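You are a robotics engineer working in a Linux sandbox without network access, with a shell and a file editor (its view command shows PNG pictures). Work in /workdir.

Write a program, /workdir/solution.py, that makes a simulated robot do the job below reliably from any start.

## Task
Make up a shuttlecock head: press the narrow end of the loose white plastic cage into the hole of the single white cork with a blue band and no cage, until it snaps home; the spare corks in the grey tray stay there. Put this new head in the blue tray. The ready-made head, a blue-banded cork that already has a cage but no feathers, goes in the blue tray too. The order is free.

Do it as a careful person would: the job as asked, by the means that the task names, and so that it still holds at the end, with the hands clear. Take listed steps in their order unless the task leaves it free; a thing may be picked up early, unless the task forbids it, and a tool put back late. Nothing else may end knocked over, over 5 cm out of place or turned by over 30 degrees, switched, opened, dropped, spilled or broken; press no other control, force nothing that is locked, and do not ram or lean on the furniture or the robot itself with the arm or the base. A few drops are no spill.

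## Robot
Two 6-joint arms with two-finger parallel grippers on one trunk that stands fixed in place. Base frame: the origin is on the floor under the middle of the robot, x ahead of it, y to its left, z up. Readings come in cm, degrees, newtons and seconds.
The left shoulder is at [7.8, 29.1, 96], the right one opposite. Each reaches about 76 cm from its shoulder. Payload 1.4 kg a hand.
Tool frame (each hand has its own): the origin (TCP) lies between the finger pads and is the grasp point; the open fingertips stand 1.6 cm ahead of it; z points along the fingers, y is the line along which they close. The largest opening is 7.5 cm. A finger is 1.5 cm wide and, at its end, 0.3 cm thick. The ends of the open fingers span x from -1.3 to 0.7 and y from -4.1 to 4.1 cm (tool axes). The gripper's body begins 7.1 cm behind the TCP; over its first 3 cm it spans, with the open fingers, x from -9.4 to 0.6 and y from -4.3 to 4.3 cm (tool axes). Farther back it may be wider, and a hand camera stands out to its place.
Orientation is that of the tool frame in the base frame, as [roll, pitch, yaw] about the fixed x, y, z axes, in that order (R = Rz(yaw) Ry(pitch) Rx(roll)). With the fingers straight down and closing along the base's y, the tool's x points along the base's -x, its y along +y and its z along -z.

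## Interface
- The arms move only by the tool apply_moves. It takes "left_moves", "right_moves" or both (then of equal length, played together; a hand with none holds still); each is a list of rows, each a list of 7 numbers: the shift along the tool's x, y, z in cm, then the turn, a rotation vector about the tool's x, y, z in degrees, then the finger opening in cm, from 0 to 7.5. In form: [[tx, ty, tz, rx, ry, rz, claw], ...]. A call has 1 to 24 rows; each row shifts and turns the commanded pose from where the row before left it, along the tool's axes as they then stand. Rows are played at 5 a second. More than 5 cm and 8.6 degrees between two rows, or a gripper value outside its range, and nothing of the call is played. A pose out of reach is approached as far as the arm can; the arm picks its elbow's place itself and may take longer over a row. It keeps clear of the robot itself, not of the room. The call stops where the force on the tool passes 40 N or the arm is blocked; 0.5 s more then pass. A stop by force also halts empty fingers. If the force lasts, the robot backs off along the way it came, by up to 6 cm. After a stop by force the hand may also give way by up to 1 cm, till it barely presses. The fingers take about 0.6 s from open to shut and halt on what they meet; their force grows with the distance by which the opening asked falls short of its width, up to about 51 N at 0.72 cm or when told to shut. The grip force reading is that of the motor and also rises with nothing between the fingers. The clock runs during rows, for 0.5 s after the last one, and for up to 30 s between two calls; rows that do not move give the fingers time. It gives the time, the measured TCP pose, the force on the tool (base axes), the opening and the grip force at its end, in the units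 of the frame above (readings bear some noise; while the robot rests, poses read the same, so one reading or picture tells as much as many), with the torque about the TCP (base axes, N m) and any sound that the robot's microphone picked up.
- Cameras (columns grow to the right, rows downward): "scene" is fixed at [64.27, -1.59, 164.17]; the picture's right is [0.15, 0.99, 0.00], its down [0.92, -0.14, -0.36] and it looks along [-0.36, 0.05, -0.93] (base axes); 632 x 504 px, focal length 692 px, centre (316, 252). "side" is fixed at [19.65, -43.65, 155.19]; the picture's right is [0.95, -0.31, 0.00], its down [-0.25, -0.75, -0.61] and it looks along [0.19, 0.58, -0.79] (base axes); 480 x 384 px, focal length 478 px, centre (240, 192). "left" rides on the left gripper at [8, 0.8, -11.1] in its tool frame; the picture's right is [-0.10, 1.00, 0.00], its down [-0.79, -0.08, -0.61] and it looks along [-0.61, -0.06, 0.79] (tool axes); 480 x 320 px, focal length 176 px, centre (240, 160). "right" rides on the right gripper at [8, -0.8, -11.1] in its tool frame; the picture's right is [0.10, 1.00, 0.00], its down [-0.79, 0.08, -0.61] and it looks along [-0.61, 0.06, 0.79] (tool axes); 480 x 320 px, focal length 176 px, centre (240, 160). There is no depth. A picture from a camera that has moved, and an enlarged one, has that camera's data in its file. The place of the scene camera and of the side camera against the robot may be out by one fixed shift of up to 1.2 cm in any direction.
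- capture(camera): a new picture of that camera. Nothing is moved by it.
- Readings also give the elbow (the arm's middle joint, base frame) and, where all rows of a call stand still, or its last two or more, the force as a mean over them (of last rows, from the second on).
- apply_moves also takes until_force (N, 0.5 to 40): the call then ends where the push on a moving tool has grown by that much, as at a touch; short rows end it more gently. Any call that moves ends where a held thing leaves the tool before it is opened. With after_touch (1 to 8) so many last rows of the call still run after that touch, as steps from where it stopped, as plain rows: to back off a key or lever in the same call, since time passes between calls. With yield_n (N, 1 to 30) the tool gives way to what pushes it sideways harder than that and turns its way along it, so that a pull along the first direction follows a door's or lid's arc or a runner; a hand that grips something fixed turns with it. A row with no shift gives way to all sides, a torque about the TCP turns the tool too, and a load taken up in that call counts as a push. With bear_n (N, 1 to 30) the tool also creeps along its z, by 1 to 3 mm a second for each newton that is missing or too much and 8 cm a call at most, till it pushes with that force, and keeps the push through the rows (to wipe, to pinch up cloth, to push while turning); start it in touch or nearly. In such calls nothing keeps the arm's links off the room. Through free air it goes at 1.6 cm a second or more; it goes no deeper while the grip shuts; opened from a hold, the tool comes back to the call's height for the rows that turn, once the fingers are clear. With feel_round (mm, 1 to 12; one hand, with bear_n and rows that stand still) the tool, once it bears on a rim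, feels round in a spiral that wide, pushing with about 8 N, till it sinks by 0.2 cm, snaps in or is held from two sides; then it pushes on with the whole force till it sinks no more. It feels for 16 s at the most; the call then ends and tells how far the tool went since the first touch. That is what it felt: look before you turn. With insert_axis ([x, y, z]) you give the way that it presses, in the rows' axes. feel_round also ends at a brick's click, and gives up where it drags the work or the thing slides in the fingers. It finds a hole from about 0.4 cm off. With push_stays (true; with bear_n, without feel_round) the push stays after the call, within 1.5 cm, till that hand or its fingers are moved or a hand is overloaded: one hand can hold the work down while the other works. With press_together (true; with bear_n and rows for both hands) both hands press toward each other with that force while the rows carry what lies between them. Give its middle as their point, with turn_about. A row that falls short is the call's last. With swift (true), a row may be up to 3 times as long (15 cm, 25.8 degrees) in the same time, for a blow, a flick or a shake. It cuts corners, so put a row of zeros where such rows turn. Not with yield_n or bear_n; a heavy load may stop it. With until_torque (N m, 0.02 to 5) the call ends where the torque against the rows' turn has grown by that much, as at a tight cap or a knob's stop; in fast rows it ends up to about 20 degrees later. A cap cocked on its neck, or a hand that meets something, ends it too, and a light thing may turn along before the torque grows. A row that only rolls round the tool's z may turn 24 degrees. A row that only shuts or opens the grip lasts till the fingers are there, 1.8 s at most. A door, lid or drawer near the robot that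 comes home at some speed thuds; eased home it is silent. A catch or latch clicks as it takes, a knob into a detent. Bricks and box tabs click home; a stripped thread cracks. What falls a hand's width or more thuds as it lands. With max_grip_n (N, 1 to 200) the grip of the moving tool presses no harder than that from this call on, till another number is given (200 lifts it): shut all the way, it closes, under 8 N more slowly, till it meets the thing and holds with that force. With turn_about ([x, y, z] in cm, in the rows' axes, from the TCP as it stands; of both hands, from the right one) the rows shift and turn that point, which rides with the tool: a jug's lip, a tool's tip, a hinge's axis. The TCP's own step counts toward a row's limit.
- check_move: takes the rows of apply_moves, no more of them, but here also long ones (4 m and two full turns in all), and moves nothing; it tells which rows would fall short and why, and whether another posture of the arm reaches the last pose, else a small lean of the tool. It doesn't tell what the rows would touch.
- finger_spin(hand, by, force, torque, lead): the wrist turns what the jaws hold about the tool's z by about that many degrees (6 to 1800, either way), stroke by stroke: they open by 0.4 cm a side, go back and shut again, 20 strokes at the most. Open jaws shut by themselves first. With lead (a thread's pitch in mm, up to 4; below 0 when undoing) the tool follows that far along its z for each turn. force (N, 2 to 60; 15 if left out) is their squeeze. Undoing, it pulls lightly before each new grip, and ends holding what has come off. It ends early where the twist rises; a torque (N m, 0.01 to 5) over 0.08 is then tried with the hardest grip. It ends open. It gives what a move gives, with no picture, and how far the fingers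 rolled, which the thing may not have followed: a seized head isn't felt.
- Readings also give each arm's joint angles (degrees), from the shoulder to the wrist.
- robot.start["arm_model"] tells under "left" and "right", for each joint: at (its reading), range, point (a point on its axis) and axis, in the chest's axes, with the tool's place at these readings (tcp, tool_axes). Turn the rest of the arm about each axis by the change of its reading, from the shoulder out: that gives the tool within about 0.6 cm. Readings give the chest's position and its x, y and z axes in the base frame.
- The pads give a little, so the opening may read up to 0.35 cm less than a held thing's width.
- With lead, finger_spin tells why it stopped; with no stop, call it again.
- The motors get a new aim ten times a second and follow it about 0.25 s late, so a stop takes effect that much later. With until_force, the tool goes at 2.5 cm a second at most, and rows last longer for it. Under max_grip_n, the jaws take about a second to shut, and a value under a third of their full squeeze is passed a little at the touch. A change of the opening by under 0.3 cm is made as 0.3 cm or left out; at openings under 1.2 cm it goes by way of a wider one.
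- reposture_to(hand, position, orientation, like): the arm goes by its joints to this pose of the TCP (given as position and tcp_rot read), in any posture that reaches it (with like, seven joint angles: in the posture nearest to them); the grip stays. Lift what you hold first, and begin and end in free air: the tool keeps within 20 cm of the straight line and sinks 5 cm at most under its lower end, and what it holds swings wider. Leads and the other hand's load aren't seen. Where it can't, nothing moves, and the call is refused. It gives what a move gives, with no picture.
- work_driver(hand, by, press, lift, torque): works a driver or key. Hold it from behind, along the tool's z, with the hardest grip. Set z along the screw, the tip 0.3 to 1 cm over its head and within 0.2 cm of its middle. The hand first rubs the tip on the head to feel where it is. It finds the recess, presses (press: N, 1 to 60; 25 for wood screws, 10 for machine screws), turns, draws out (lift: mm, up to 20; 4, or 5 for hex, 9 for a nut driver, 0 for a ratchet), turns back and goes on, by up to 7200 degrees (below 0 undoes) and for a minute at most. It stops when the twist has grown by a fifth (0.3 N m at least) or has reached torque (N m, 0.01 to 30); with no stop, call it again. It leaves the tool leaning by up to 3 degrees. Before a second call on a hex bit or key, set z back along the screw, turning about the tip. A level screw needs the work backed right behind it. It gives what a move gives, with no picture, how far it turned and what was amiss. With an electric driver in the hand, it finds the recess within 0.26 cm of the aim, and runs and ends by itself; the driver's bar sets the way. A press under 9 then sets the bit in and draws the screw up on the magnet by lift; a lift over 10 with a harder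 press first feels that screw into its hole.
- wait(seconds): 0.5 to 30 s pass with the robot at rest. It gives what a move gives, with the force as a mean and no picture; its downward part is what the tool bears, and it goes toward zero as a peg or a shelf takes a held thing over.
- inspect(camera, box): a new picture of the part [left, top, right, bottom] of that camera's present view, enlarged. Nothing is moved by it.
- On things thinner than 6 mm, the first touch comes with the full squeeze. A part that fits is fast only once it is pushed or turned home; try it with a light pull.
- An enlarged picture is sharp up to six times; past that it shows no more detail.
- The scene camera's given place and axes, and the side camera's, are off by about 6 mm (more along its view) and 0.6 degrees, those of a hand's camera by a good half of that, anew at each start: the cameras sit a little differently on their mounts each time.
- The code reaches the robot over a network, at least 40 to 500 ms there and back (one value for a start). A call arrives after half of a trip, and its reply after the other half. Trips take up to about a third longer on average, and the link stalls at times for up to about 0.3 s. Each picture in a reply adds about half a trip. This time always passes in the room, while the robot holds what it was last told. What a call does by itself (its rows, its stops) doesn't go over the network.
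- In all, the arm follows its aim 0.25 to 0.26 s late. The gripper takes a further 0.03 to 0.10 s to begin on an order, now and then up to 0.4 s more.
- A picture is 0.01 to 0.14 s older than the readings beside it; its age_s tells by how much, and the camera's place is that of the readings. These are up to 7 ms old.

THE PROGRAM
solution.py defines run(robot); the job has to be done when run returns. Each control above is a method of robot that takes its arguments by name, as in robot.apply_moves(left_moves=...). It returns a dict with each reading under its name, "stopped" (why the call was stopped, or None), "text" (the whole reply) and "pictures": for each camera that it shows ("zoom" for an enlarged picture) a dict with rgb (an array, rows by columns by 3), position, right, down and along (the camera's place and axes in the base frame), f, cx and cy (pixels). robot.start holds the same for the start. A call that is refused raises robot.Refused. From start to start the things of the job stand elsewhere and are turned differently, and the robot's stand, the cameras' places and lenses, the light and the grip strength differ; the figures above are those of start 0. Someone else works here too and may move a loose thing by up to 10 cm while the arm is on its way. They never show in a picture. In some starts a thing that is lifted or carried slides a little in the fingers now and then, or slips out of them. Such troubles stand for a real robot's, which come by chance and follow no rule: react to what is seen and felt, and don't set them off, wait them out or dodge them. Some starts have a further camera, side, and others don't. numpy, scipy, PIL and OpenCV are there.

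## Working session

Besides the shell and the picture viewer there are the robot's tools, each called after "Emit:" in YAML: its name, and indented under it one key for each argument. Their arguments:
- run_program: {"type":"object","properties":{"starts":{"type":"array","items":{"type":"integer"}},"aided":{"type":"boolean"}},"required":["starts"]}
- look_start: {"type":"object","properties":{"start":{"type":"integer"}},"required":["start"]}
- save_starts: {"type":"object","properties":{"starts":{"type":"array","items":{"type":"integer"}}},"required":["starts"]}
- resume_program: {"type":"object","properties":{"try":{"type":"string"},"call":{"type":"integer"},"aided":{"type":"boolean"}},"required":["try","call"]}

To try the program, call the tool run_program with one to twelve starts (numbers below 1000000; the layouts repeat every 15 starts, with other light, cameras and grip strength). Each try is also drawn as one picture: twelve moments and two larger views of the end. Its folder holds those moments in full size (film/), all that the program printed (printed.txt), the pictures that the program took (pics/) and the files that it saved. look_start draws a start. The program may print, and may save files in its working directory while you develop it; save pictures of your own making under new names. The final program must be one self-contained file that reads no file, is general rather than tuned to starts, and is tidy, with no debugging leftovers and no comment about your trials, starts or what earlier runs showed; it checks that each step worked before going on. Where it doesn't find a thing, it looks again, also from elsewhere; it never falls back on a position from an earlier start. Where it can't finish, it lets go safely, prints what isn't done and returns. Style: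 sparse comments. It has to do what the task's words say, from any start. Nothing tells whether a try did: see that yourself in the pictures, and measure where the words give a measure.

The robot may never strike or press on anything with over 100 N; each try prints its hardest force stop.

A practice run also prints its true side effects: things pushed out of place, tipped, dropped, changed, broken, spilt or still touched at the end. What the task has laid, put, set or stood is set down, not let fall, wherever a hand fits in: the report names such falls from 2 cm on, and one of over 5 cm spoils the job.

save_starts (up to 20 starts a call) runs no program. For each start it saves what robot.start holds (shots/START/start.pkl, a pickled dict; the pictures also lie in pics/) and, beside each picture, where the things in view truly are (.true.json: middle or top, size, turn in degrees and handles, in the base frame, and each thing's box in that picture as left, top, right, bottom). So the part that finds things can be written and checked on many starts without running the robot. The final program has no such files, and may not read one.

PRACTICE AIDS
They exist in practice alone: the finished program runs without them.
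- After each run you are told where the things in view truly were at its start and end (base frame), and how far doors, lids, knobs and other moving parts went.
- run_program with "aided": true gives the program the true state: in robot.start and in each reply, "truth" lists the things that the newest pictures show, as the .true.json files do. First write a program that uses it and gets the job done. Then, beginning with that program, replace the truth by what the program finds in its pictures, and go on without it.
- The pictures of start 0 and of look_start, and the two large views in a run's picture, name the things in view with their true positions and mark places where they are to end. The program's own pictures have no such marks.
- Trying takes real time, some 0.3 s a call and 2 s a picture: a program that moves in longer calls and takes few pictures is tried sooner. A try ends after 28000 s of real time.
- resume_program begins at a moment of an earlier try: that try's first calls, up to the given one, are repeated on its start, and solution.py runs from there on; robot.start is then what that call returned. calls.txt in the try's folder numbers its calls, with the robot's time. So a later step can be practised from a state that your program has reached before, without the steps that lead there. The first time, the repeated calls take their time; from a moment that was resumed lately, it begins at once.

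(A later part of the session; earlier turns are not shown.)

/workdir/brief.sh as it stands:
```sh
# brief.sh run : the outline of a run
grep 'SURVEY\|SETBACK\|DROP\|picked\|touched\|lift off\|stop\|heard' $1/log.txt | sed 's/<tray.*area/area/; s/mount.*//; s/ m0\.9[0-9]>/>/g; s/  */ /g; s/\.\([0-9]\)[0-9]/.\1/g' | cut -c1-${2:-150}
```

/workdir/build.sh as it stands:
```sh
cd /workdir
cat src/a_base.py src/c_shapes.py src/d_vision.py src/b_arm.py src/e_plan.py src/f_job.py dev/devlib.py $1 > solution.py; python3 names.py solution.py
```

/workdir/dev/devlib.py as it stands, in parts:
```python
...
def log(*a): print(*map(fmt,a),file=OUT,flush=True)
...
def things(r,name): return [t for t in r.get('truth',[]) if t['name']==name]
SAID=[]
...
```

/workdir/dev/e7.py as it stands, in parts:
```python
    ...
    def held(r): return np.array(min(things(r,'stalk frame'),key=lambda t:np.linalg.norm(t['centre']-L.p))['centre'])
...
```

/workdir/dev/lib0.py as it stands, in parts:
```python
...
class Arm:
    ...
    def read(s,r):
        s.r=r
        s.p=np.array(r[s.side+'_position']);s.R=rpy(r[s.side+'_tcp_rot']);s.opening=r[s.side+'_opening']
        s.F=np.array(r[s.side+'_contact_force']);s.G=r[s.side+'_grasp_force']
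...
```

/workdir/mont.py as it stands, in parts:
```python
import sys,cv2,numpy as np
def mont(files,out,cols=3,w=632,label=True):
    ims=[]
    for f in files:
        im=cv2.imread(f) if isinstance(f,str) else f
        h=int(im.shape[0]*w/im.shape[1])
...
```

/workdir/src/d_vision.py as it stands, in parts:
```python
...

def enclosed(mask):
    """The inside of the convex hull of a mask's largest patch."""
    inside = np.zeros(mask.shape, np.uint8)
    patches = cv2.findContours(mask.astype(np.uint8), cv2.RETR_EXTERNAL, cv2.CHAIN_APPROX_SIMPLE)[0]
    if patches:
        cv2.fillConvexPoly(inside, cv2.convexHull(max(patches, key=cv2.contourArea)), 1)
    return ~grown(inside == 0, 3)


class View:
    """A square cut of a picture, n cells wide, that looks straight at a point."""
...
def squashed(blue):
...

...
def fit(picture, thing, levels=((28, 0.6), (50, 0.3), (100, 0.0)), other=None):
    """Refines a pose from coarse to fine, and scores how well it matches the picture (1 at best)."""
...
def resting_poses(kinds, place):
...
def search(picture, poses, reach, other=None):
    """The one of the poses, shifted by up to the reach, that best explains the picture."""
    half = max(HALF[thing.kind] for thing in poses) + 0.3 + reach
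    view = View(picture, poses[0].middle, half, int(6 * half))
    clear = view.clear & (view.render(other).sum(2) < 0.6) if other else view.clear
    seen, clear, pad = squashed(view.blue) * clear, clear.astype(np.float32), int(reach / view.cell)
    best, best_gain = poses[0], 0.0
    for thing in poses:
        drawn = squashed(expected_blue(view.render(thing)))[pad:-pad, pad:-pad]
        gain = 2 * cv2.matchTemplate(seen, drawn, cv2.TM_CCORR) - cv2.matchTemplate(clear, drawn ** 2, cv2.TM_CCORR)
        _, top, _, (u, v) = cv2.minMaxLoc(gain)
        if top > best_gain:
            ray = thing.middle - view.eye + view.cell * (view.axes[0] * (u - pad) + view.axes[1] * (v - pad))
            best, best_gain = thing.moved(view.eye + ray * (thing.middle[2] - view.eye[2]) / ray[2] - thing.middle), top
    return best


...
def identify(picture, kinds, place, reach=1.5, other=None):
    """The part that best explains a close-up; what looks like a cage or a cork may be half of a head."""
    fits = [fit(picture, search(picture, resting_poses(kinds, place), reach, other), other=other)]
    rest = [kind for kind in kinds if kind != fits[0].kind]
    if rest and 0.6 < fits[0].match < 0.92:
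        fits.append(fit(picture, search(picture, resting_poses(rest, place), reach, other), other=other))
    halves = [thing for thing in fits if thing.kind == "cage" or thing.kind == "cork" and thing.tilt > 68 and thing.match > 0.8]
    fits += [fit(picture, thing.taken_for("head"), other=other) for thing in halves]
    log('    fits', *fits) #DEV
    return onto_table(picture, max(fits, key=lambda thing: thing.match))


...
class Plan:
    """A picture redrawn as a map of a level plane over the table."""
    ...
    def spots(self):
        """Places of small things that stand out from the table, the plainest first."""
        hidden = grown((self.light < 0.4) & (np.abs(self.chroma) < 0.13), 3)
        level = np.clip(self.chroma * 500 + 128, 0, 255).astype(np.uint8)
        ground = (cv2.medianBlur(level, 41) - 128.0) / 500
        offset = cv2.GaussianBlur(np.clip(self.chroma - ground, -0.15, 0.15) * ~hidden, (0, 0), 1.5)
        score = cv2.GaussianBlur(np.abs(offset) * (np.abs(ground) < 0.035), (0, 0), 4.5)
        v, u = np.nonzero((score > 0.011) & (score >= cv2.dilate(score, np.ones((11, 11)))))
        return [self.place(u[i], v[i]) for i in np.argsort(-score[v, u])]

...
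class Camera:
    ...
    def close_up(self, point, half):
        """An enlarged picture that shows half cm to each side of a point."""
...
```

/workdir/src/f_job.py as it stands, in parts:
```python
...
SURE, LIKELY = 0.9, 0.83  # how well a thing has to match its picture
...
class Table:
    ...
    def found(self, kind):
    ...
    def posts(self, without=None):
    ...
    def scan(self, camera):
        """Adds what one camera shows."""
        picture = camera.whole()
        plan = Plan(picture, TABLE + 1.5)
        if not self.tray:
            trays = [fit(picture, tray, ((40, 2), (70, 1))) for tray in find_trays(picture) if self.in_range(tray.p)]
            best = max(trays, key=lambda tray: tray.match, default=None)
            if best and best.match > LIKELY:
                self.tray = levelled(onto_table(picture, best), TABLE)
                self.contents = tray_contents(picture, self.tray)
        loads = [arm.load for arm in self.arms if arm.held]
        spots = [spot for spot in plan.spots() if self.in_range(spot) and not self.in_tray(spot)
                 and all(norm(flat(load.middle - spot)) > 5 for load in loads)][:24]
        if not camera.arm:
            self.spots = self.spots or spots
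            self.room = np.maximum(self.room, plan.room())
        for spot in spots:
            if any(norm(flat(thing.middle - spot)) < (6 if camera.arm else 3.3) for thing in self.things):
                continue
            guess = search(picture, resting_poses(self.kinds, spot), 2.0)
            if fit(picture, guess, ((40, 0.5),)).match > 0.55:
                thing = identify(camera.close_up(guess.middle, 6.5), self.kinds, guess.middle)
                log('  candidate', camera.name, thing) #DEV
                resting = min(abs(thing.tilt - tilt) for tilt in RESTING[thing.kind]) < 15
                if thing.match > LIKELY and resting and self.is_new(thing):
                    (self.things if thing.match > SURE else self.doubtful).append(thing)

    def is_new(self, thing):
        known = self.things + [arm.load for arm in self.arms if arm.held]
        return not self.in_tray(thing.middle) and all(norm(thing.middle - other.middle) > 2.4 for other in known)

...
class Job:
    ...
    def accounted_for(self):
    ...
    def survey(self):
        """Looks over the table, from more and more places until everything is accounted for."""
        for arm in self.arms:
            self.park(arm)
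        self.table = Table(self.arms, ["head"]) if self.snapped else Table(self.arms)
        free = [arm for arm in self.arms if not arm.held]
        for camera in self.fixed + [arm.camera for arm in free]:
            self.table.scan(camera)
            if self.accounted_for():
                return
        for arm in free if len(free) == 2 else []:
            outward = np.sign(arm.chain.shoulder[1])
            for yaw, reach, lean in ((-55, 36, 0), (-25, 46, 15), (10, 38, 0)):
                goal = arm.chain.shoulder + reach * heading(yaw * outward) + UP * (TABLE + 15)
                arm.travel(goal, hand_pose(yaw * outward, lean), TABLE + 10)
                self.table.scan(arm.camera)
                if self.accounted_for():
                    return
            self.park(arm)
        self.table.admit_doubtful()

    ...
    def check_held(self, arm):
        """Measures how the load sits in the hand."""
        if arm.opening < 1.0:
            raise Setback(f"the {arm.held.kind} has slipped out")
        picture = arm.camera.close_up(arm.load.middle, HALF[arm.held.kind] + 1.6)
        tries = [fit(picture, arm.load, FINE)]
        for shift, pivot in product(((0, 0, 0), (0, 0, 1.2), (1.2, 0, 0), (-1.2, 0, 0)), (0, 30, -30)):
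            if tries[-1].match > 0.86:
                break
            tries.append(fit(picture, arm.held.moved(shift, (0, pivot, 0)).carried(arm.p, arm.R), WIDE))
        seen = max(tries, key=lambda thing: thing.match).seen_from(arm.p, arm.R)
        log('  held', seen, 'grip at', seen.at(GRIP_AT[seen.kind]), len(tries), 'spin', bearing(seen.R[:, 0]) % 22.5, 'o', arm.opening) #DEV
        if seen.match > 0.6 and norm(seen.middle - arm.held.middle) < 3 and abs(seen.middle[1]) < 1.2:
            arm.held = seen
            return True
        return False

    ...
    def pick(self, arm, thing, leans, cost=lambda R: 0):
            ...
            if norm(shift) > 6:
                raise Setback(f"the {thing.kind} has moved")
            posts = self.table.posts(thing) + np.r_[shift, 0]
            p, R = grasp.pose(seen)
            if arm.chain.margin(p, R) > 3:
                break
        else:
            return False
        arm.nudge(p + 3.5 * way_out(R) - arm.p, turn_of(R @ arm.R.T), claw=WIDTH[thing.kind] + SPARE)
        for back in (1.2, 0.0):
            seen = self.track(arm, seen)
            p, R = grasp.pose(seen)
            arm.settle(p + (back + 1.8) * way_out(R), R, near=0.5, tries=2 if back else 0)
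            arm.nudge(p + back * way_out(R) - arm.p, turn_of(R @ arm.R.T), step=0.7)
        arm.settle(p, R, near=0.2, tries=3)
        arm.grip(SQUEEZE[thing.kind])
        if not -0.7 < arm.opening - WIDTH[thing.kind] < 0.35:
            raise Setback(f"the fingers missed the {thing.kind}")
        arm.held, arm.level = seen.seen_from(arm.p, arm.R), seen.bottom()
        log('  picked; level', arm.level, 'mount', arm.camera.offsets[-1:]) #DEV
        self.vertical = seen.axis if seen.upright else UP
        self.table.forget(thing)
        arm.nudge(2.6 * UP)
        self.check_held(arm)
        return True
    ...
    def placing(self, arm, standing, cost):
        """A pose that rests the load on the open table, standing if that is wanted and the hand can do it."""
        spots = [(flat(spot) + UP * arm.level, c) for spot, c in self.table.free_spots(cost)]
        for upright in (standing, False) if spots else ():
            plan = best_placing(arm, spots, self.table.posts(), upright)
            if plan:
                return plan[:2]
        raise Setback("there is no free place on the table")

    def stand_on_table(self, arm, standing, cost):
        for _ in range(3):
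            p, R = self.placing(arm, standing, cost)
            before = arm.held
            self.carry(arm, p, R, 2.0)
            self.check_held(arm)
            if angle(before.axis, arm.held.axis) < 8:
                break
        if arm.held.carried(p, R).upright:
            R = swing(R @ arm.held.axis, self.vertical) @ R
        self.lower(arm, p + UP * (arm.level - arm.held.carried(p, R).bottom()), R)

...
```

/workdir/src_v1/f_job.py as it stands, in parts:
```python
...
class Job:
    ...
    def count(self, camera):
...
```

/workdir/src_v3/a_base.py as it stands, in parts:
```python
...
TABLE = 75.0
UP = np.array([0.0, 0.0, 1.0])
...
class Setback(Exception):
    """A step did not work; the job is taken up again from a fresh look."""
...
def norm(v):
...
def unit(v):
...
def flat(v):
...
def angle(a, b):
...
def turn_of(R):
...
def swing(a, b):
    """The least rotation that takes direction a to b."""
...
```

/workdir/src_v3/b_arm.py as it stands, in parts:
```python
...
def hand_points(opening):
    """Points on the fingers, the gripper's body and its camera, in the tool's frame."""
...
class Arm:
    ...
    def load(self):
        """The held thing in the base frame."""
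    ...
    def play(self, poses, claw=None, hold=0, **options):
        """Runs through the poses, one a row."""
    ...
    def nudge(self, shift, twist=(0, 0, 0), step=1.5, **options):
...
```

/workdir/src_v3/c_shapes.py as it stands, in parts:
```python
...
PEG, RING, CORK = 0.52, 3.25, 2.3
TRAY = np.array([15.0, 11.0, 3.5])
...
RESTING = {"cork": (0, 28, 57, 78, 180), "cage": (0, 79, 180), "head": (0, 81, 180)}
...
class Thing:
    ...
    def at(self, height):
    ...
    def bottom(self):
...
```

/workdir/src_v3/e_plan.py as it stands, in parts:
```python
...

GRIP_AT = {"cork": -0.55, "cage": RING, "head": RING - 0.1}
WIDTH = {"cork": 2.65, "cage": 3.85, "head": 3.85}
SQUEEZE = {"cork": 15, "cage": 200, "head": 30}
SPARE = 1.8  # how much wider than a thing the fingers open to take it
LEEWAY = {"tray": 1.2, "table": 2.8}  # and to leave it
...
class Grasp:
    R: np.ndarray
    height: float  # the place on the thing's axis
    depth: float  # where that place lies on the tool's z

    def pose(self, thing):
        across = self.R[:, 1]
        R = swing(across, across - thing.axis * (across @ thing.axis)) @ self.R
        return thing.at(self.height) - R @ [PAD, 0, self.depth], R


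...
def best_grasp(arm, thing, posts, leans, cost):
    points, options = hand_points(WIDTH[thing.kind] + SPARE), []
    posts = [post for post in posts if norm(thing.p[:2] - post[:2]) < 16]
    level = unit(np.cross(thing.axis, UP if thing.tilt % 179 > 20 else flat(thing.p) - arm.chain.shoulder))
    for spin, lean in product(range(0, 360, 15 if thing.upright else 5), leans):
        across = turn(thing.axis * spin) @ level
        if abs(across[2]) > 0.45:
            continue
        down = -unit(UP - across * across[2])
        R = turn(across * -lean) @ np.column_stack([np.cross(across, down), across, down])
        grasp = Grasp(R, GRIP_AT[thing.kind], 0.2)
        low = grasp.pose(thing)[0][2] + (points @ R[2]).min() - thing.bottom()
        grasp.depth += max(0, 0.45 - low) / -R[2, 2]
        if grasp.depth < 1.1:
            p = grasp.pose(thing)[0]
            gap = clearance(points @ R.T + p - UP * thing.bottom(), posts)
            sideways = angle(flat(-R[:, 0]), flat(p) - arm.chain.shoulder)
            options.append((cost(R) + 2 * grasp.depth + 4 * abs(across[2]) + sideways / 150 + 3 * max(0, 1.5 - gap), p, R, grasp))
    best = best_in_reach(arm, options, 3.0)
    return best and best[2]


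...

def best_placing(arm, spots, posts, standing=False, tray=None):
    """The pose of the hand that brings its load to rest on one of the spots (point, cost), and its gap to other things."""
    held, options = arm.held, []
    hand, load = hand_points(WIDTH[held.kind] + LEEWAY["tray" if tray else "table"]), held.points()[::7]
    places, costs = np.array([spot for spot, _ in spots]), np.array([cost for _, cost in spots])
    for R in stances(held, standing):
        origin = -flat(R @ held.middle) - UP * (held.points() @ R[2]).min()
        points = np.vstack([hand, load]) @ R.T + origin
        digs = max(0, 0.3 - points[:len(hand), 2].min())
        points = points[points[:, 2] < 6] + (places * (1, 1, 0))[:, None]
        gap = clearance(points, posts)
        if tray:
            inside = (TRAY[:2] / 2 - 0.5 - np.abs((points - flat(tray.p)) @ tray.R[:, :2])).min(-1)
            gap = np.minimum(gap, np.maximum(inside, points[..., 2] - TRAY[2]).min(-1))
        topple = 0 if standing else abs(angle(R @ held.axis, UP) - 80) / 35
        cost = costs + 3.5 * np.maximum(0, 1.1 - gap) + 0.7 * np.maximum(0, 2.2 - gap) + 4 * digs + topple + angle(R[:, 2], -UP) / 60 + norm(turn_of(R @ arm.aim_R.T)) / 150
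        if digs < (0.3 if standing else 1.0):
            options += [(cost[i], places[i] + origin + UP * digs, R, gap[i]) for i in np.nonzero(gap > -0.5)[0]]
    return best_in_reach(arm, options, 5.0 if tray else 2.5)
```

View /workdir/v/m.png

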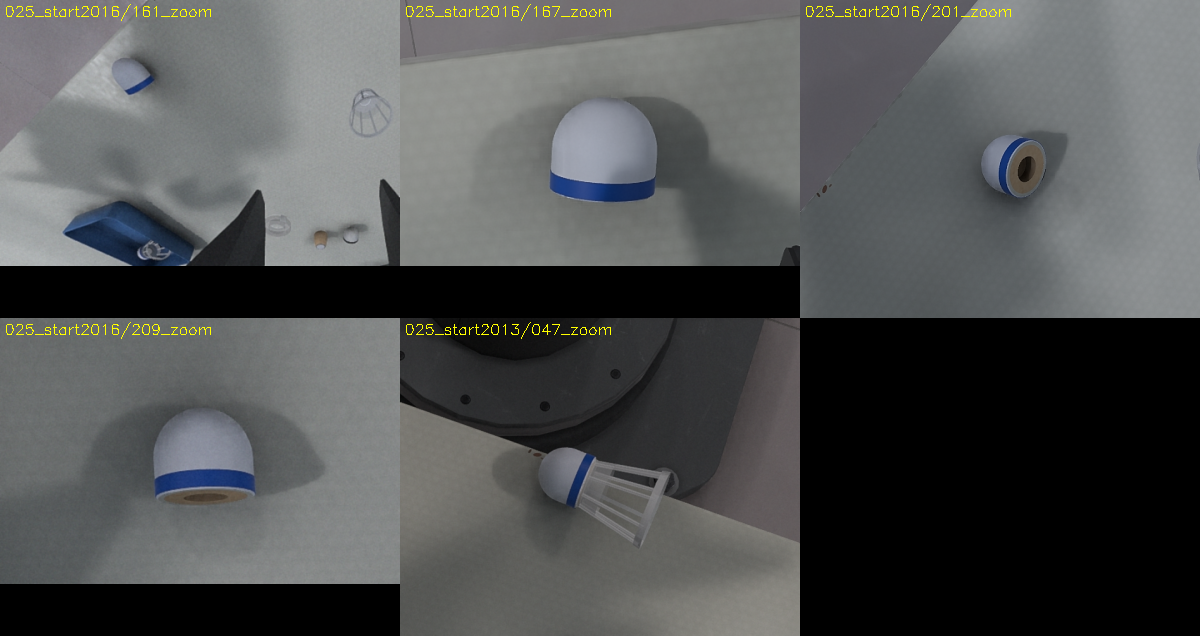

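```bash
cd /workdir && python3 - <<'EOF'
p='src/d_vision.py';s=open(p).read()
s=s.replace('if rest and 0.6 < fits[0].match < 0.92:','if rest and 0.4 < fits[0].match < 0.92:')
s=s.replace("    log('    fits', *fits) #DEV\n","")
open(p,'w').write(s)

p='src/e_plan.py';s=open(p).read()
s=s.replace('''GRIP_AT = {"cork": -0.55, "cage": RING, "head": RING - 0.1}
WIDTH = {"cork": 2.65, "cage": 3.85, "head": 3.85}
''','''GRIP = {"cork": (-0.55, 2.65), "cage": (RING, 3.85), "head": (RING - 0.1, 3.85)}  # the place on the axis, and the width there
GRIP_UPSIDE_DOWN = {"cork": (-1.05, 2.6), "cage": (0.6, 2.65), "head": (-0.55, 2.65)}
''')
s=s.replace('''    height: float  # the place on the thing's axis
''','''    height: float  # the place on the thing's axis
    width: float
''')
s=s.replace('''    points, options = hand_points(WIDTH[thing.kind] + SPARE), []
''','''    height, width = (GRIP if thing.tilt < 135 else GRIP_UPSIDE_DOWN)[thing.kind]
    points, options = hand_points(width + SPARE), []
''')
s=s.replace('Grasp(R, GRIP_AT[thing.kind], 0.2)','Grasp(R, height, width, 0.2)')
s=s.replace('def best_placing(arm, spots, posts, standing=False, tray=None):','def best_placing(arm, spots, posts, standing=False, tray=None, facing=None):')
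s=s.replace('''    """The pose of the hand that brings its load to rest on one of the spots (point, cost), and its gap to other things."""
''','''    """The pose of the hand that rests its load on one of the spots (point, cost), and its gap to other things."""
''')
s=s.replace('hand_points(WIDTH[held.kind] + LEEWAY["tray" if tray else "table"])','hand_points(round(arm.opening + LEEWAY["tray" if tray else "table"], 1))')
old=s[s.index('        topple = 0 if standing'):s.index('        if digs < (0.3')]
new='''        cost = costs + 3.5 * np.maximum(0, 1.1 - gap) + 0.7 * np.maximum(0, 2.2 - gap) + 4 * digs
        cost += angle(R[:, 2], -UP) / 60 + norm(turn_of(R @ arm.aim_R.T)) / 150
        if not standing:
            cost += abs(angle(R @ held.axis, UP) - 80) / 35
        if facing is not None:
            cost += max(0, angle(flat(R @ held.axis), facing) - 30) / 25
'''
s=s.replace(old,new)
open(p,'w').write(s)

p='src/f_job.py';s=open(p).read()
s=s.replace('claw=WIDTH[thing.kind] + SPARE','claw=grasp.width + SPARE').replace('arm.opening - WIDTH[thing.kind]','arm.opening - grasp.width').replace('seen.at(GRIP_AT[seen.kind])','seen.at(GRIP[seen.kind][0])')
old=s[s.index('        for upright in (standing, False) if spots else ():'):s.index('    def stand_on_table')]
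new='''        posts, plan = self.table.posts(), None
        if spots and standing:
            inward = flat(arm.chain.shoulder - spots[0][0])  # a part that lies this way round can be stood up next time
            plan = best_placing(arm, spots, posts, standing) or best_placing(arm, spots, posts, facing=inward)
        elif spots:
            plan = best_placing(arm, spots, posts)
        if not plan:
            raise Setback("there is no free place on the table")
        return plan[:2]

'''
s=s.replace(old,new)
old=s[s.index('                thing = identify(camera.close_up(guess.middle, 6.5)'):s.index('    def is_new')]
new='''                self.consider(identify(camera.close_up(guess.middle, 6.5), self.kinds, guess.middle))

    def scan_beside(self, camera):
        """Looks for parts that lie so near a known one that they do not stand out."""
        for other in list(self.things):
            kinds = [kind for kind in self.kinds if not self.found(kind)]
            if kinds:
                self.consider(identify(camera.close_up(other.middle, 9.5), kinds, other.middle, 5.0, other))

    def consider(self, thing):
        log('  candidate', thing) #DEV
        resting = min(abs(thing.tilt - tilt) for tilt in RESTING[thing.kind]) < 15
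        if thing.match > LIKELY and resting and self.is_new(thing):
            (self.things if thing.match > SURE else self.doubtful).append(thing)

'''
s=s.replace(old,new)
old=s[s.index('        for camera in self.fixed + [arm.camera for arm in free]:'):s.index('        for arm in free if len(free) == 2')]
new='''        for scan, camera in product((self.table.scan, self.table.scan_beside), self.fixed + [arm.camera for arm in free]):
            log('  scan', camera.name) #DEV
            scan(camera)
            if self.accounted_for():
                return
'''
s=s.replace(old,new)
open(p,'w').write(s)
EOF
sed -n '/def survey/,/def closer_look/p' src/f_job.py; grep -n 'RESTING = ' src/*.py
```

```text
    def survey(self):
        """Looks over the table, from more and more places until everything is accounted for."""
        for arm in self.arms:
            self.park(arm)
        self.table = Table(self.arms, ["head"]) if self.snapped else Table(self.arms)
        free = [arm for arm in self.arms if not arm.held]
        for scan, camera in product((self.table.scan, self.table.scan_beside), self.fixed + [arm.camera for arm in free]):
            log('  scan', camera.name) #DEV
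            scan(camera)
            if self.accounted_for():
                return
        for arm in free if len(free) == 2 else []:
            outward = np.sign(arm.chain.shoulder[1])
            for yaw, reach, lean in ((-55, 36, 0), (-25, 46, 15), (10, 38, 0)):
                goal = arm.chain.shoulder + reach * heading(yaw * outward) + UP * (TABLE + 15)
                arm.travel(goal, hand_pose(yaw * outward, lean), TABLE + 10)
                self.table.scan(arm.camera)
                if self.accounted_for():
                    return
            self.park(arm)
        self.table.admit_doubtful()

    def closer_look(self, arm, thing):
src/c_shapes.py:8:RESTING = {"cork": (0, 28, 57, 78, 180), "cage": (0, 79, 180), "head": (0, 81, 180)}
```

```bash
cd /workdir && sed -i 's/RESTING = {"cork": (0, 28, 57, 78, 180), "cage": (0, 79, 180)/RESTING = {"cork": (0, 28, 57, 84, 180), "cage": (0, 76, 180)/' src/c_shapes.py && cat > dev/drops.py <<'EOF'

DROPPED=set();_carry=Job.carry
def _dropping(self,arm,p,R,above):
    kind=arm.held.kind
    key=(kind,self.snapped)
    if key in DROPPED or key==('head',False) or kind=='cork':return _carry(self,arm,p,R,above)
    DROPPED.add(key)
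    rng=np.random.default_rng(int(abs(arm.p[0])*1000))
    if kind=='cage':
        t=rng.choice([0.4,0.75,1.0,1.0])
        _carry(self,arm,arm.p+t*(p-arm.p)-2.6*UP,arm.R,3.5)
        arm.nudge((0,0,0),arm.R[:,1]*rng.choice([-1,1])*rng.uniform(10,25))
    else:
        tray=self.table.tray;q=arm.p.copy()
        while (np.abs((q-tray.p)@tray.R[:,:2])-TRAY[:2]/2).max()>2.6 and norm(flat(q-p))>1:q+=0.2*unit(flat(p-arm.p))
        Rq=swing(arm.R@arm.held.axis,unit(arm.R@arm.held.axis-0.6*unit(flat(q)-arm.chain.shoulder)))@arm.R
        _carry(self,arm,q-2.0*UP,Rq,2.0)
    log('DROP',kind,'from',arm.load.bottom()-arm.level)
    arm.play([],claw=round(arm.opening+1.5,2),hold=4)
    arm.nudge(3*UP)
    arm.play([],claw=0.0,hold=6)
    raise Setback('dev drop')
Job.carry=_dropping
def repeated(t):
    SAID.append(str(t));return SAID.count(str(t))>2
EOF
bash build.sh dev/drops.py
```

```text
undefined: []
```

Emit:
run_program:
  starts: [2013,2021,2007,2023]
  aided: true

```text
start 2013: the program ran to its end; ended at 398 s after 359 calls; force stops 0; side effects: none; picture: runs/026_start2013/film.png
truly, at the start (base frame, cm): blue-banded cork middle [41.6, 8.1, 76.1], turned 46.0 degrees; heads tray middle [36.7, -20.3, 76.7], turned 37.0 degrees; head cork middle [57.3, 11.1, 76.3], turned 84.0 degrees; stalk frame middle [45.0, 15.0, 77.0], turned -90.0 degrees; clear tape roll middle [57.7, -5.2, 75.7], turned -90.0 degrees; stalk frame middle [57.6, 13.7, 76.6], turned 84.0 degrees; feather middle [61.9, -22.0, 75.2], turned -98.0 degrees; feather middle [46.7, 43.0, 76.1], turned -140.0 degrees; feather middle [63.5, -21.7, 75.3], turned -85.0 degrees; feather middle [47.7, 43.1, 76.2], turned -145.0 degrees; feather middle [46.0, 43.3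, 75.2], turned -170.0 degrees; feather middle [46.2, 45.0, 75.2], turned -172.0 degrees; bare cork middle [64.4, -0.5, 76.3], turned -90.0 degrees; feather middle [44.1, 47.5, 76.1], turned -122.0 degrees; feather middle [50.0, 43.8, 75.9], turned 173.0 degrees; feather middle [47.7, 44.9, 76.0], turned 165.0 degrees
truly, at the end (base frame, cm): blue-banded cork middle [40.8, -20.4, 76.7], turned 30.0 degrees; heads tray middle [36.8, -20.3, 76.7], turned 37.0 degrees; head cork middle [33.9, -23.7, 76.7], turned 86.0 degrees; feather middle [44.1, 47.5, 76.1], turned -122.0 degrees; feather middle [46.7, 43.0, 76.1], turned -140.0 degrees; feather middle [44.7, 47.7, 75.3], turned -168.0 degrees; feather middle [46.0, 43.3, 75.2], turned -170.0 degrees; feather middle [46.9, 46.4, 76.8], turned 175.0 degrees; feather middle [45.3, 46.6, 75.3], turned -170.0 degrees; feather middle [46.2, 45.0, 75.2], turned -172.0 degrees; feather middle [44.4, 49.6, 75.2], turned -174.0 degrees; feather middle [47.7, 43.1, 76.2], turned -145.0 degrees; feather middle [46.9, 48.2, 76.7], turned 157.0 degrees; feather middle [47.3, 45.5, 76.2], turned 126.0 degrees; feather middle [47.7, 44.9, 76.0], turned 165.0 degrees; feather middle [45.7, 50.0, 76.2], turned 153.0 degrees
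Looking again, as dev drop.
Looking again, as dev drop.
Both heads lie in the blue tray.
END in tray 2 area 30.25 snapped True t 393.6 cpu 76

start 2021: the program ran to its end; ended at 491 s after 317 calls; force stops 0; side effects: none; picture: runs/026_start2021/film.png
truly, at the start (base frame, cm): blue-banded cork middle [37.9, 0.7, 76.1], turned 84.0 degrees; heads tray middle [40.8, -12.3, 76.7], turned 180.0 degrees; head cork middle [57.3, 16.1, 76.3], turned 84.0 degrees; stalk frame middle [45.0, 20.0, 77.0], turned -90.0 degrees; stalk frame middle [57.6, 18.7, 76.6], turned 84.0 degrees; clear tape roll middle [57.7, -0.2, 75.7], turned -90.0 degrees; black-banded cork middle [65.4, 10.1, 76.2], turned -31.0 degrees; bare cork middle [64.4, 4.5, 76.3], turned -90.0 degrees; feather middle [46.7, 48.0, 76.1], turned -140.0 degrees; cork band middle [66.1, 9.6, 76.4], turned -31.0 degrees; feather middle [47.7, 48.1, 76.2], turned -145.0 degrees; feather middle [46.0, 48.3, 75.2], turned -170.0 degrees; feather middle [46.2, 50.0, 75.2], turned -172.0 degrees; feather middle [50.0, 48.8, 75.9], turned 173.0 degrees; feather middle [44.1, 52.5, 76.1], turned -122.0 degrees
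truly, at the end (base frame, cm): blue-banded cork middle [36.9, -11.9, 76.6], turned 31.0 degrees; heads tray middle [40.8, -12.3, 76.7], turned -180.0 degrees; head cork middle [38.2, -14.6, 76.7], turned 19.0 degrees; feather middle [46.7, 48.0, 76.1], turned -140.0 degrees; feather middle [44.1, 52.5, 76.1], turned -122.0 degrees; stalk frame middle [40.6, -13.7, 77.1], turned 19.0 degrees; stalk frame middle [37.4, -9.9, 78.3], turned -161.0 degrees; feather middle [61.9, -17.0, 75.2], turned -98.0 degrees
Looking again, as dev drop.
Looking again, as the cork is not where it was.
Looking again, as dev drop.
Both heads lie in the blue tray.
END in tray 2 area 21.9375 snapped True t 488.1 cpu 87

start 2007: the program ran to its end; ended at 440 s after 361 calls; force stops 0; side effects: none; picture: runs/026_start2007/film.png
truly, at the start (base frame, cm): blue-banded cork middle [37.4, 6.2, 76.1], turned 110.0 degrees; heads tray middle [37.3, -26.3, 76.7], turned 47.0 degrees; head cork middle [57.3, 11.1, 76.3], turned 84.0 degrees; stalk frame middle [45.0, 15.0, 77.0], turned -90.0 degrees; clear tape roll middle [57.7, -5.2, 75.7], turned -90.0 degrees; stalk frame middle [57.6, 13.7, 76.6], turned 84.0 degrees; feather middle [46.7, 43.0, 76.1], turned -140.0 degrees; feather middle [47.7, 43.1, 76.2], turned -145.0 degrees; feather middle [46.0, 43.3, 75.2], turned -170.0 degrees; feather middle [61.9, -22.0, 75.2], turned -98.0 degrees; bare cork middle [64.4, -0.5, 76.3], turned -90.0 degrees; feather middle [46.2, 45.0, 75.2], turned -172.0 degrees; feather middle [63.5, -21.7, 75.3], turned -85.0 degrees; feather middle [44.1, 47.5, 76.1], turned -122.0 degrees; feather middle [50.0, 43.8, 75.9], turned 173.0 degrees; feather middle [47.7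, 44.9, 76.0], turned 165.0 degrees
truly, at the end (base frame, cm): blue-banded cork middle [39.5, -25.2, 76.7], turned 73.0 degrees; heads tray middle [36.9, -25.9, 76.7], turned 47.0 degrees; head cork middle [34.6, -30.1, 76.7], turned 31.0 degrees; stalk frame middle [36.8, -28.7, 77.1], turned 31.0 degrees; feather middle [44.1, 47.5, 76.1], turned -122.0 degrees; feather middle [44.7, 47.7, 75.3], turned -168.0 degrees; feather middle [46.7, 43.0, 76.1], turned -140.0 degrees; feather middle [46.0, 43.3, 75.2], turned -170.0 degrees; feather middle [45.3, 46.6, 75.3], turned -170.0 degrees; feather middle [46.9, 46.4, 76.8], turned 175.0 degrees; feather middle [46.2, 45.0, 75.2], turned -172.0 degrees; feather middle [44.4, 49.6, 75.2], turned -174.0 degrees; feather middle [47.7, 43.1, 76.2], turned -145.0 degrees; feather middle [46.9, 48.2, 76.7], turned 157.0 degrees; feather middle [47.3, 45.5, 76.2], turned 126.0 degrees; feather middle [47.7, 44.9, 76.0], turned 165.0 degrees
Looking again, as dev drop.
Looking again, as dev drop.
Both heads lie in the blue tray.
END in tray 2 area 35.75 snapped True t 429.5 cpu 124

start 2023: the program ran to its end; ended at 289 s after 201 calls; force stops 0; side effects: none; picture: runs/026_start2023/film.png
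truly, at the start (base frame, cm): blue-banded cork middle [33.8, 1.3, 76.1], turned 96.0 degrees; heads tray middle [37.2, -11.3, 76.7], turned 9.0 degrees; head cork middle [57.3, 16.1, 76.3], turned 84.0 degrees; stalk frame middle [45.0, 20.0, 77.0], turned -90.0 degrees; stalk frame middle [57.6, 18.7, 76.6], turned 84.0 degrees; feather middle [46.6, 48.0, 76.1], turned -140.0 degrees; feather middle [47.6, 48.1, 76.2], turned -145.0 degrees; feather middle [45.9, 48.3, 75.2], turned -170.0 degrees; feather middle [46.2, 50.0, 75.2], turned -172.0 degrees; feather middle [44.0, 52.5, 76.1], turned -122.0 degrees; feather middle [50.0, 48.8, 75.9], turned 173.0 degrees; feather middle [47.7, 49.9, 76.0], turned 165.0 degrees; feather middle [45.3, 51.6, 75.3], turned -170.0 degrees; feather middle [46.9, 51.4, 76.8], turned 175.0 degrees; feather middle [47.3, 50.5, 76.2], turned 126.0 degrees; feather middle [50.2, 49.9, 75.7], turned -177.0 degrees
truly, at the end (base frame, cm): blue-banded cork middle [33.8, 1.3, 76.1], turned 96.0 degrees; heads tray middle [37.2, -11.2, 76.7], turned 9.0 degrees; head cork middle [32.7, -12.4, 76.7], turned -24.0 degrees; feather middle [46.6, 48.0, 76.1], turned -140.0 degrees; feather middle [44.0, 52.5, 76.1], turned -122.0 degrees; feather middle [45.9, 48.3, 75.2], turned -170.0 degrees; feather middle [47.6, 48.1, 76.2], turned -145.0 degrees; feather middle [46.2, 50.0, 75.2], turned -172.0 degrees; feather middle [45.3, 51.6, 75.3], turned -170.0 degrees; feather middle [46.9, 51.4, 76.8], turned 175.0 degrees; feather middle [44.7, 52.7, 75.3], turned -168.0 degrees; feather middle [47.7, 49.9, 76.0], turned 165.0 degrees; feather middle [47.3, 50.5, 76.2], turned 126.0 degrees; feather middle [46.9, 53.2, 76.7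], turned 157.0 degrees; feather middle [44.4, 54.6, 75.2], turned -174.0 degrees; feather middle [49.3, 51.5, 76.9], turned -175.0 degrees
Looking again, as dev drop.
Looking again, as a part was not found.
Looking again, as a part was not found.
Looking again, as a part was not found.
Not done: the cage is not pressed home into the cork.
Not done: 1 of the 2 heads were last seen in the blue tray.
END in tray 1 area 14.875 snapped False t 289.1 cpu 114
```

```bash
cd /workdir && for r in 2013 2021 2007 2023; do echo == $r; bash brief.sh runs/026_start$r | grep -v 'picked\|touched True\|dev drop' | uniq | tail -n +2 | head -14; done; python3 - <<'EOF'
import glob
from mont import mont
out=[]
for r in ('2023','2021'):
    f=sorted(glob.glob(f'runs/026_start{r}/pics/*_scene.png'),key=lambda f:int(f.split('/')[-1].split('_')[0]))
    out.append(f[-1])
import cv2,numpy as np
cv2.imwrite('v/m.png',np.hstack([cv2.resize(cv2.imread(f)[180:420,180:460],None,fx=2.2,fy=2.2,interpolation=cv2.INTER_CUBIC) for f in out]))
EOF
```

```text
== 2013
SURVEY <cork [42.3 8.4 76.5] t2 y169> <cage [45.7 15.3 77.1] t1 y138> area 16.5
DROP cage from 4.6
SURVEY <cork [42.3 8.4 76.5] t1 y170> <cage [50.5 9.2 76.5] t76 y19> area 16.4
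SURVEY <cork [42.3 8.4 76.5] t1 y171> <cage [44.8 20.7 76.4] t77 y84> area 16.5
SURVEY <cork [42.3 8.4 76.5] t1 y165> <cage [42.4 27.1 77.1] t1 y137> area 16.5
 lift off <head [0.5 0.0 2.3 ] t163 y-177 m0.0> False
 [314.8] l p[40.5 8.0 80.6] lag[ 0.6 -0.4 0.9] Fz2.0 o3.7 ['heard: snap']
 lift off <head [0.3 0.0 2.3] t167 y-173> True
DROP head from 6.3
SURVEY <head [39.7 -6.1 76.5] t82 y141> area 16.5
SURVEY area 30.2
== 2021
SURVEY <cork [38.9 1.3 76.5] t3 y-138> <cage [45.9 20.6 77.1] t1 y-171> area 11.9
DROP cage from 5.8
SURVEY <cork [38.9 1.3 76.5] t3 y-177> <cage [41.6 0.2 77.1] t0 y70> area 11.8
SETBACK the cork is not where it was
SURVEY <cork [38.5 0.7 76.5] t28 y175> area 16.0
SURVEY <cork [38.1 1.3 76.5] t29 y175> <cage [42.4 14.3 77.1] t1 y-164> area 11.9
SURVEY <cork [41.0 23.8 76.5] t1 y-112> <cage [42.4 14.3 77.1] t1 y-163> area 12.2
 [400.6] l p[39.7 23.0 80.7] lag[ 0.8 -0.2 0.6] Fz3.1 o3.7 ['heard: snap']
 lift off <head [ 0.4 -0.0 2.6] t166 y180> True
DROP head from 5.5
SURVEY <head [43.9 -1.4 76.5] t82 y138> area 12.1
SURVEY area 21.9
== 2007
SURVEY <head [39.4 -0.0 76.5] t81 y79> <cage [44.6 16.3 77.1] t0 y146> <cork [37.1 7.5 76.5] t1 y137> area 0.0
SURVEY <cage [44.6 16.3 77.1] t0 y84> <cork [37.1 7.5 76.5] t1 y154> area 18.0
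DROP cage from 4.7
SURVEY <cage [44.7 12.3 76.5] t76 y18> <cork [37.1 7.5 76.5] t1 y165> area 18.0
SURVEY <cage [43.4 24.6 76.5] t76 y108> <cork [37.1 7.5 76.5] t1 y168> area 17.9
SURVEY <cage [39.0 20.1 77.1] t0 y127> <cork [37.1 7.5 76.5] t1 y147> area 18.3
 [347.5] l p[37.1 6.5 80.7] lag[ 0.9 -0.6 0.9] Fz4.9 o3.8 ['heard: snap']
 lift off <head [ 0.5 -0.0 2.5] t162 y178> True
DROP head from 4.0
SURVEY <head [36.6 2.3 76.5] t81 y156> area 18.1
SURVEY area 35.7
== 2023
SURVEY <cork [34.2 3.4 76.5] t3 y-168> <cage [45.5 22.2 77.1] t0 y-82> area 14.9
DROP cage from 5.3
SURVEY <cork [34.2 3.4 76.5] t2 y-165> area 15.0
SETBACK a part was not found
SURVEY <cork [34.2 3.4 76.5] t2 y-165> area 15.0
SETBACK a part was not found
SURVEY <cork [34.2 3.4 76.5] t2 y-166> area 14.8
SETBACK a part was not found
```

View /workdir/v/m.png

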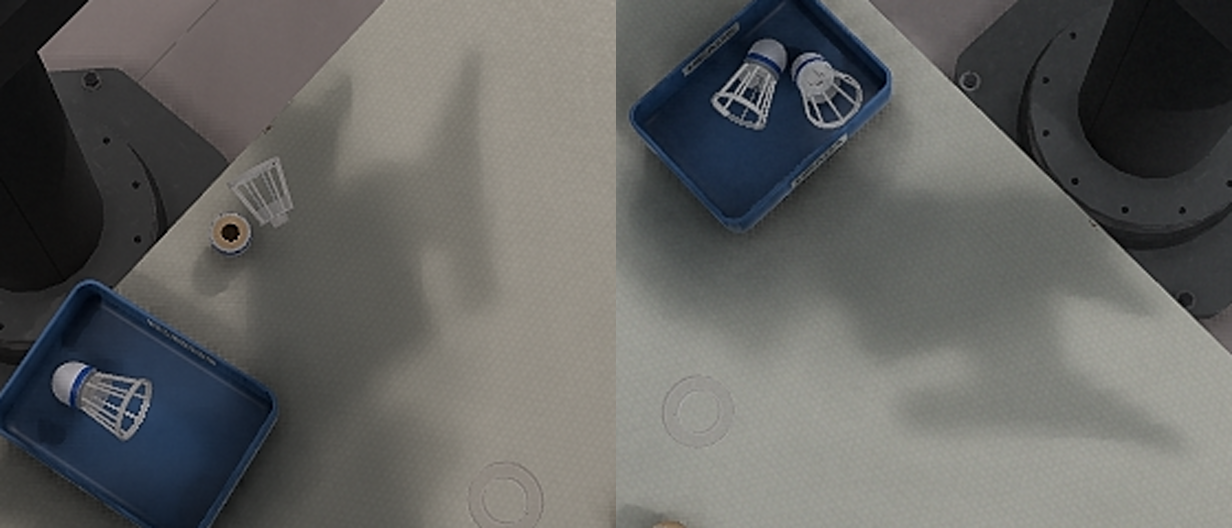

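```bash
cd /workdir && awk '/DROP cage/{f=1} f&&/candidate|scan/{print} f&&/SURVEY/{exit}' runs/026_start2023/log.txt | cut -c1-90 | tr '\n' ';' | sed 's/  */ /g; s/candidate//g'; cat > t24.py <<'EOF'
exec(open('/workdir/t23.py').read().split("if __name__=='__main__':\n  print()")[0])
import re
run='026_start2023'
files=sorted(f for f in glob.glob('/workdir/runs/'+run+'/pics/*.png') if not f.split('/')[-1].startswith('000'));k=0;seen=0;out=[]
L=open('/workdir/runs/'+run+'/log.txt').read().split('\n');drop=False
for i,l in enumerate(L):
    if l.startswith('      pic'):k+=1
    drop|='DROP' in l
    if drop and l.startswith('  scan scene'):
        seen+=1
        if seen in(1,2):out.append(files[k])
print(out)
whole,pic=map(loadpic,out)
print([s[:2] for s in Plan(whole,TABLE+1.5).spots() if abs(s[0]-34)<9 and abs(s[1]-3)<9])
c=identify(pic,['cork'],np.array([34.2,3.4,76.3]));log(c)
g=search(pic,resting_poses(['cage','head'],c.middle),5.0,c);log(g,fit(pic,g,other=c))
v=View(pic,c.middle,9.3,56)
cv2.imwrite('m.png',np.hstack([cv2.resize(pic['rgb'][...,::-1],(500,400)),cv2.resize(np.dstack([np.clip(squashed(v.blue)*v.clear*60+100,0,255).astype(np.uint8)]*3),(400,400),interpolation=0)]))
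EOF
echo; python3 t24.py
```

```text
 scan scene;  <cork [34.2 3.44 76.58] t2 y-165 m0.98>;  <cage [44.9 51.43 77.02] t94 y-49 m0.51>; scan side;  <cork [64.57 5.17 76.38] t68 y97 m0.33>; scan left;  <cork [65.43 6.16 76.4 ] t69 y145 m0.32>;  <head [44.15 51.51 77.62] t107 y-39 m0.53>; scan right;  <cork [ 41.62 -16.42 76.51] t41 y114 m0.36>;  <cork [66.28 1.04 76.47] t117 y-129 m0.00>;  <cage [48.15 44.3 76.85] t88 y-61 m0.51>;  <cage [48.11 44.21 76.87] t89 y-61 m0.49>;  <head [32.33 58.96 77.88] t19 y-168 m0.13>; scan scene;  <cage [28.68 4.59 76.68] t65 y-101 m0.40>; scan side;  <cage [29.31 2.01 76.73] t85 y-106 m0.33>; scan left;  <head [32.69 -4.03 76.75] t74 y3 m0.61>; scan right;  <cage [36.38 14.23 76.71] t63 y59 m0.20>;  <cork [65.52 2.6 76.47] t52 y173 m0.56>;  <cage [20.13 -5. 76.56] t74 y-166 m0.49>;  <cork [66.34 3.4 76.44] t58 y156 m0.66>;  <cage [68.61 9.61 76.69] t66 y116 m0.00>;  <cork [64.66 5.7 76.4 ] t68 y127 m0.33>;  <head [44.22 50.81 77.13] t95 y-62 m0.18>;  <head [43.61 50.79 77.87] t20 y-130 m0.44>;  <cork [64.21 2.83 76.41] t67 y-161 m0.63>;  <cork [65.34 4.09 76.41] t67 y-137 m0.34>;  <cage [47.65 53.08 76.83] t87 y-55 m0.47>;  <cage [47.64 52.71 76.92] t90 y-54 m0.45>;  <cage [67.46 11.81 76.66] t82 y108 m0.63>;  <cork [66.43 2.59 76.35] t76 y-119 m0.36>;
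['/workdir/runs/026_start2023/pics/084_scene.png', '/workdir/runs/026_start2023/pics/100_zoom.png']
[array([33.75,  3.75])]
<cork [34.2   3.44 76.58] t2 y-152 m0.98>
<cage [27.17  4.07 76.53] t76 y-120 m0.00> <cage [33.14  1.79 90.48] t73 y-108 m0.38>
```

View /workdir/v/m.png

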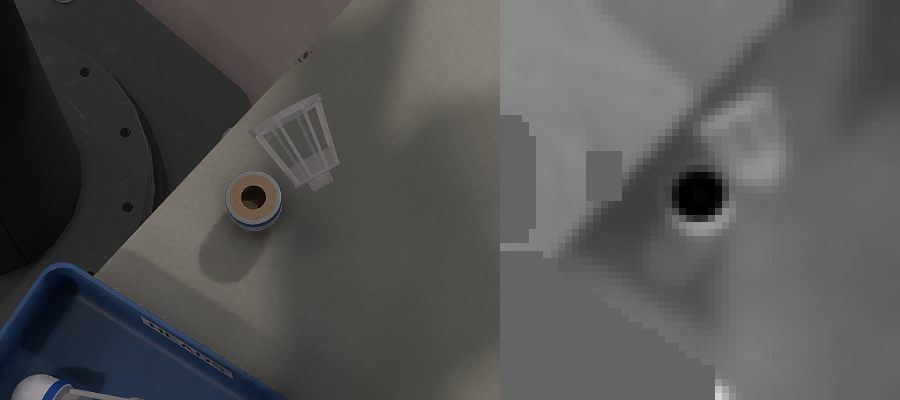

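```bash
cd /workdir && python3 - <<'EOF'
p='src/d_vision.py';s=open(p).read()
s=s.replace('''def enclosed(mask):''','''def backdrop(tint, size):
    """What is left of a tint without the small things."""
    return (cv2.medianBlur(np.clip(tint * 500 + 128.5, 0, 255).astype(np.uint8), size) - 128.0) / 500


def enclosed(mask):''')
s=s.replace('''        level = np.clip(self.chroma * 500 + 128, 0, 255).astype(np.uint8)
        ground = (cv2.medianBlur(level, 41) - 128.0) / 500
''','''        ground = backdrop(self.chroma, 41)
''')
s=s.replace('''    seen, clear, pad = squashed(view.blue) * clear, clear.astype(np.float32), int(reach / view.cell)
''','''    seen = squashed(view.blue - backdrop(view.blue * clear, 23)) * clear
    clear, pad = clear.astype(np.float32), int(reach / view.cell)
''')
open(p,'w').write(s)
EOF
bash build.sh; python3 t24.py | tail -1; cat t7.py | head -40
```

```text
undefined: []
<cage [34.1   7.15 76.53] t76 y160 m0.00> <cage [34.25  6.9  77.16] t76 y160 m0.92>
import sys;args=sys.argv[1:];sys.argv=sys.argv[:1]
exec(open('/workdir/t11.py').read().split("if __name__")[0])
def truth(i):
    T={}
    for f in glob.glob(f'/workdir/shots/{i}/pics/*.true.json'):
        for t in json.load(open(f))['things']:T[(t['name'],tuple(t['centre']))]=t
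    return list(T.values())
for i in map(int,args[1:]):
    s=pickle.load(open(f'/workdir/shots/{i}/start.pkl','rb'));T=truth(i)
    for cam in args[0].split(','):
        if cam not in s['pictures']:continue
        pic=s['pictures'][cam];t0=time.time();out=[]
        sp=[x for x in Plan(pic,TABLE+1.5).spots() if x[0]>20 and min(norm(flat(x)-[6,30,0]),norm(flat(x)-[6,-30,0]))<69]
        for x in sp[:24]:
            th=search(pic,resting_poses(tuple(RESTING),x),2.0)
            th=onto_table(pic,fit(pic,th,((40,.5),)))
            n=min(T,key=lambda t:norm(t['centre']-th.middle));d=norm(n['centre']-th.middle)
            if th.match>.55:out.append(f"{th.kind}{angle(th.axis,UP):.0f}:{th.match:.2f}={n['name'][:5] if d<3.5 else th.middle.round()}")
        tr=sorted([fit(pic,t,((40,2),(70,1))).match for t in find_trays(pic)])
        print(i,cam,len(sp),f'{time.time()-t0:.0f}s',' '.join(out),'|',np.round(tr[-2:],2))
```

```bash
cd /workdir && python3 t7.py scene 0 2 4 6 8 11 13 14 16 18 2>&1 | cut -c1-200; bash build.sh dev/drops.py
```

```text
0 scene 8 1s head79:0.97=stalk cork8:0.97=blue- cage1:0.95=stalk | [0.   0.96]
2 scene 14 2s head77:0.96=stalk cork8:0.95=blue- cork69:0.60=[64.  5. 76.] cork53:0.59=[72. -8. 76.] cage4:0.56=[ 28. -16.  77.] cage1:0.93=stalk | [0.   0.97]
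4 scene 13 2s head78:0.96=stalk cork28:0.58=[64.  5. 77.] cork6:0.96=blue- cage1:0.96=stalk cage89:0.64=feath cage80:0.57=feath | [0.7  0.97]
6 scene 15 2s head78:0.96=stalk cork9:0.94=blue- cage60:0.64=feath cage3:0.90=stalk cage75:0.57=[35. 26. 77.] | [0.   0.97]
8 scene 17 3s head78:0.96=stalk cork66:0.59=bare  cork10:0.94=blue- cage1:0.92=stalk | [0.   0.96]
11 scene 17 2s head78:0.97=head  cork61:0.59=bare  cork7:0.97=blue- cage49:0.87=stalk | [0.   0.97]
13 scene 17 2s head79:0.97=head  cork9:0.91=blue- cork66:0.58=[64.  4. 76.] cage70:0.62=feath cage0:0.94=stalk cage71:0.64=feath cage61:0.58=feath cage85:0.76=[ 62. -19.  77.] | [0.   0.97]
14 scene 20 3s head76:0.95=stalk cork5:0.97=blue- cage92:0.64=feath cage0:0.92=stalk cage92:0.69=feath cage87:0.61=[28. 48. 77.] | [0.   0.96]
16 scene 12 2s head77:0.96=stalk cork7:0.96=blue- cork67:0.57=[64.  5. 76.] cage1:0.94=stalk | [0.73 0.97]
18 scene 19 3s head78:0.96=stalk cork68:0.57=bare  cork7:0.94=blue- cage69:0.68=[41. 47. 77.] cage69:0.67=[41. 47. 77.] cage0:0.97=stalk cage7:0.59=feath cork8:0.83=[73. 40. 77.] | [0.72 0.97]
undefined: []
```

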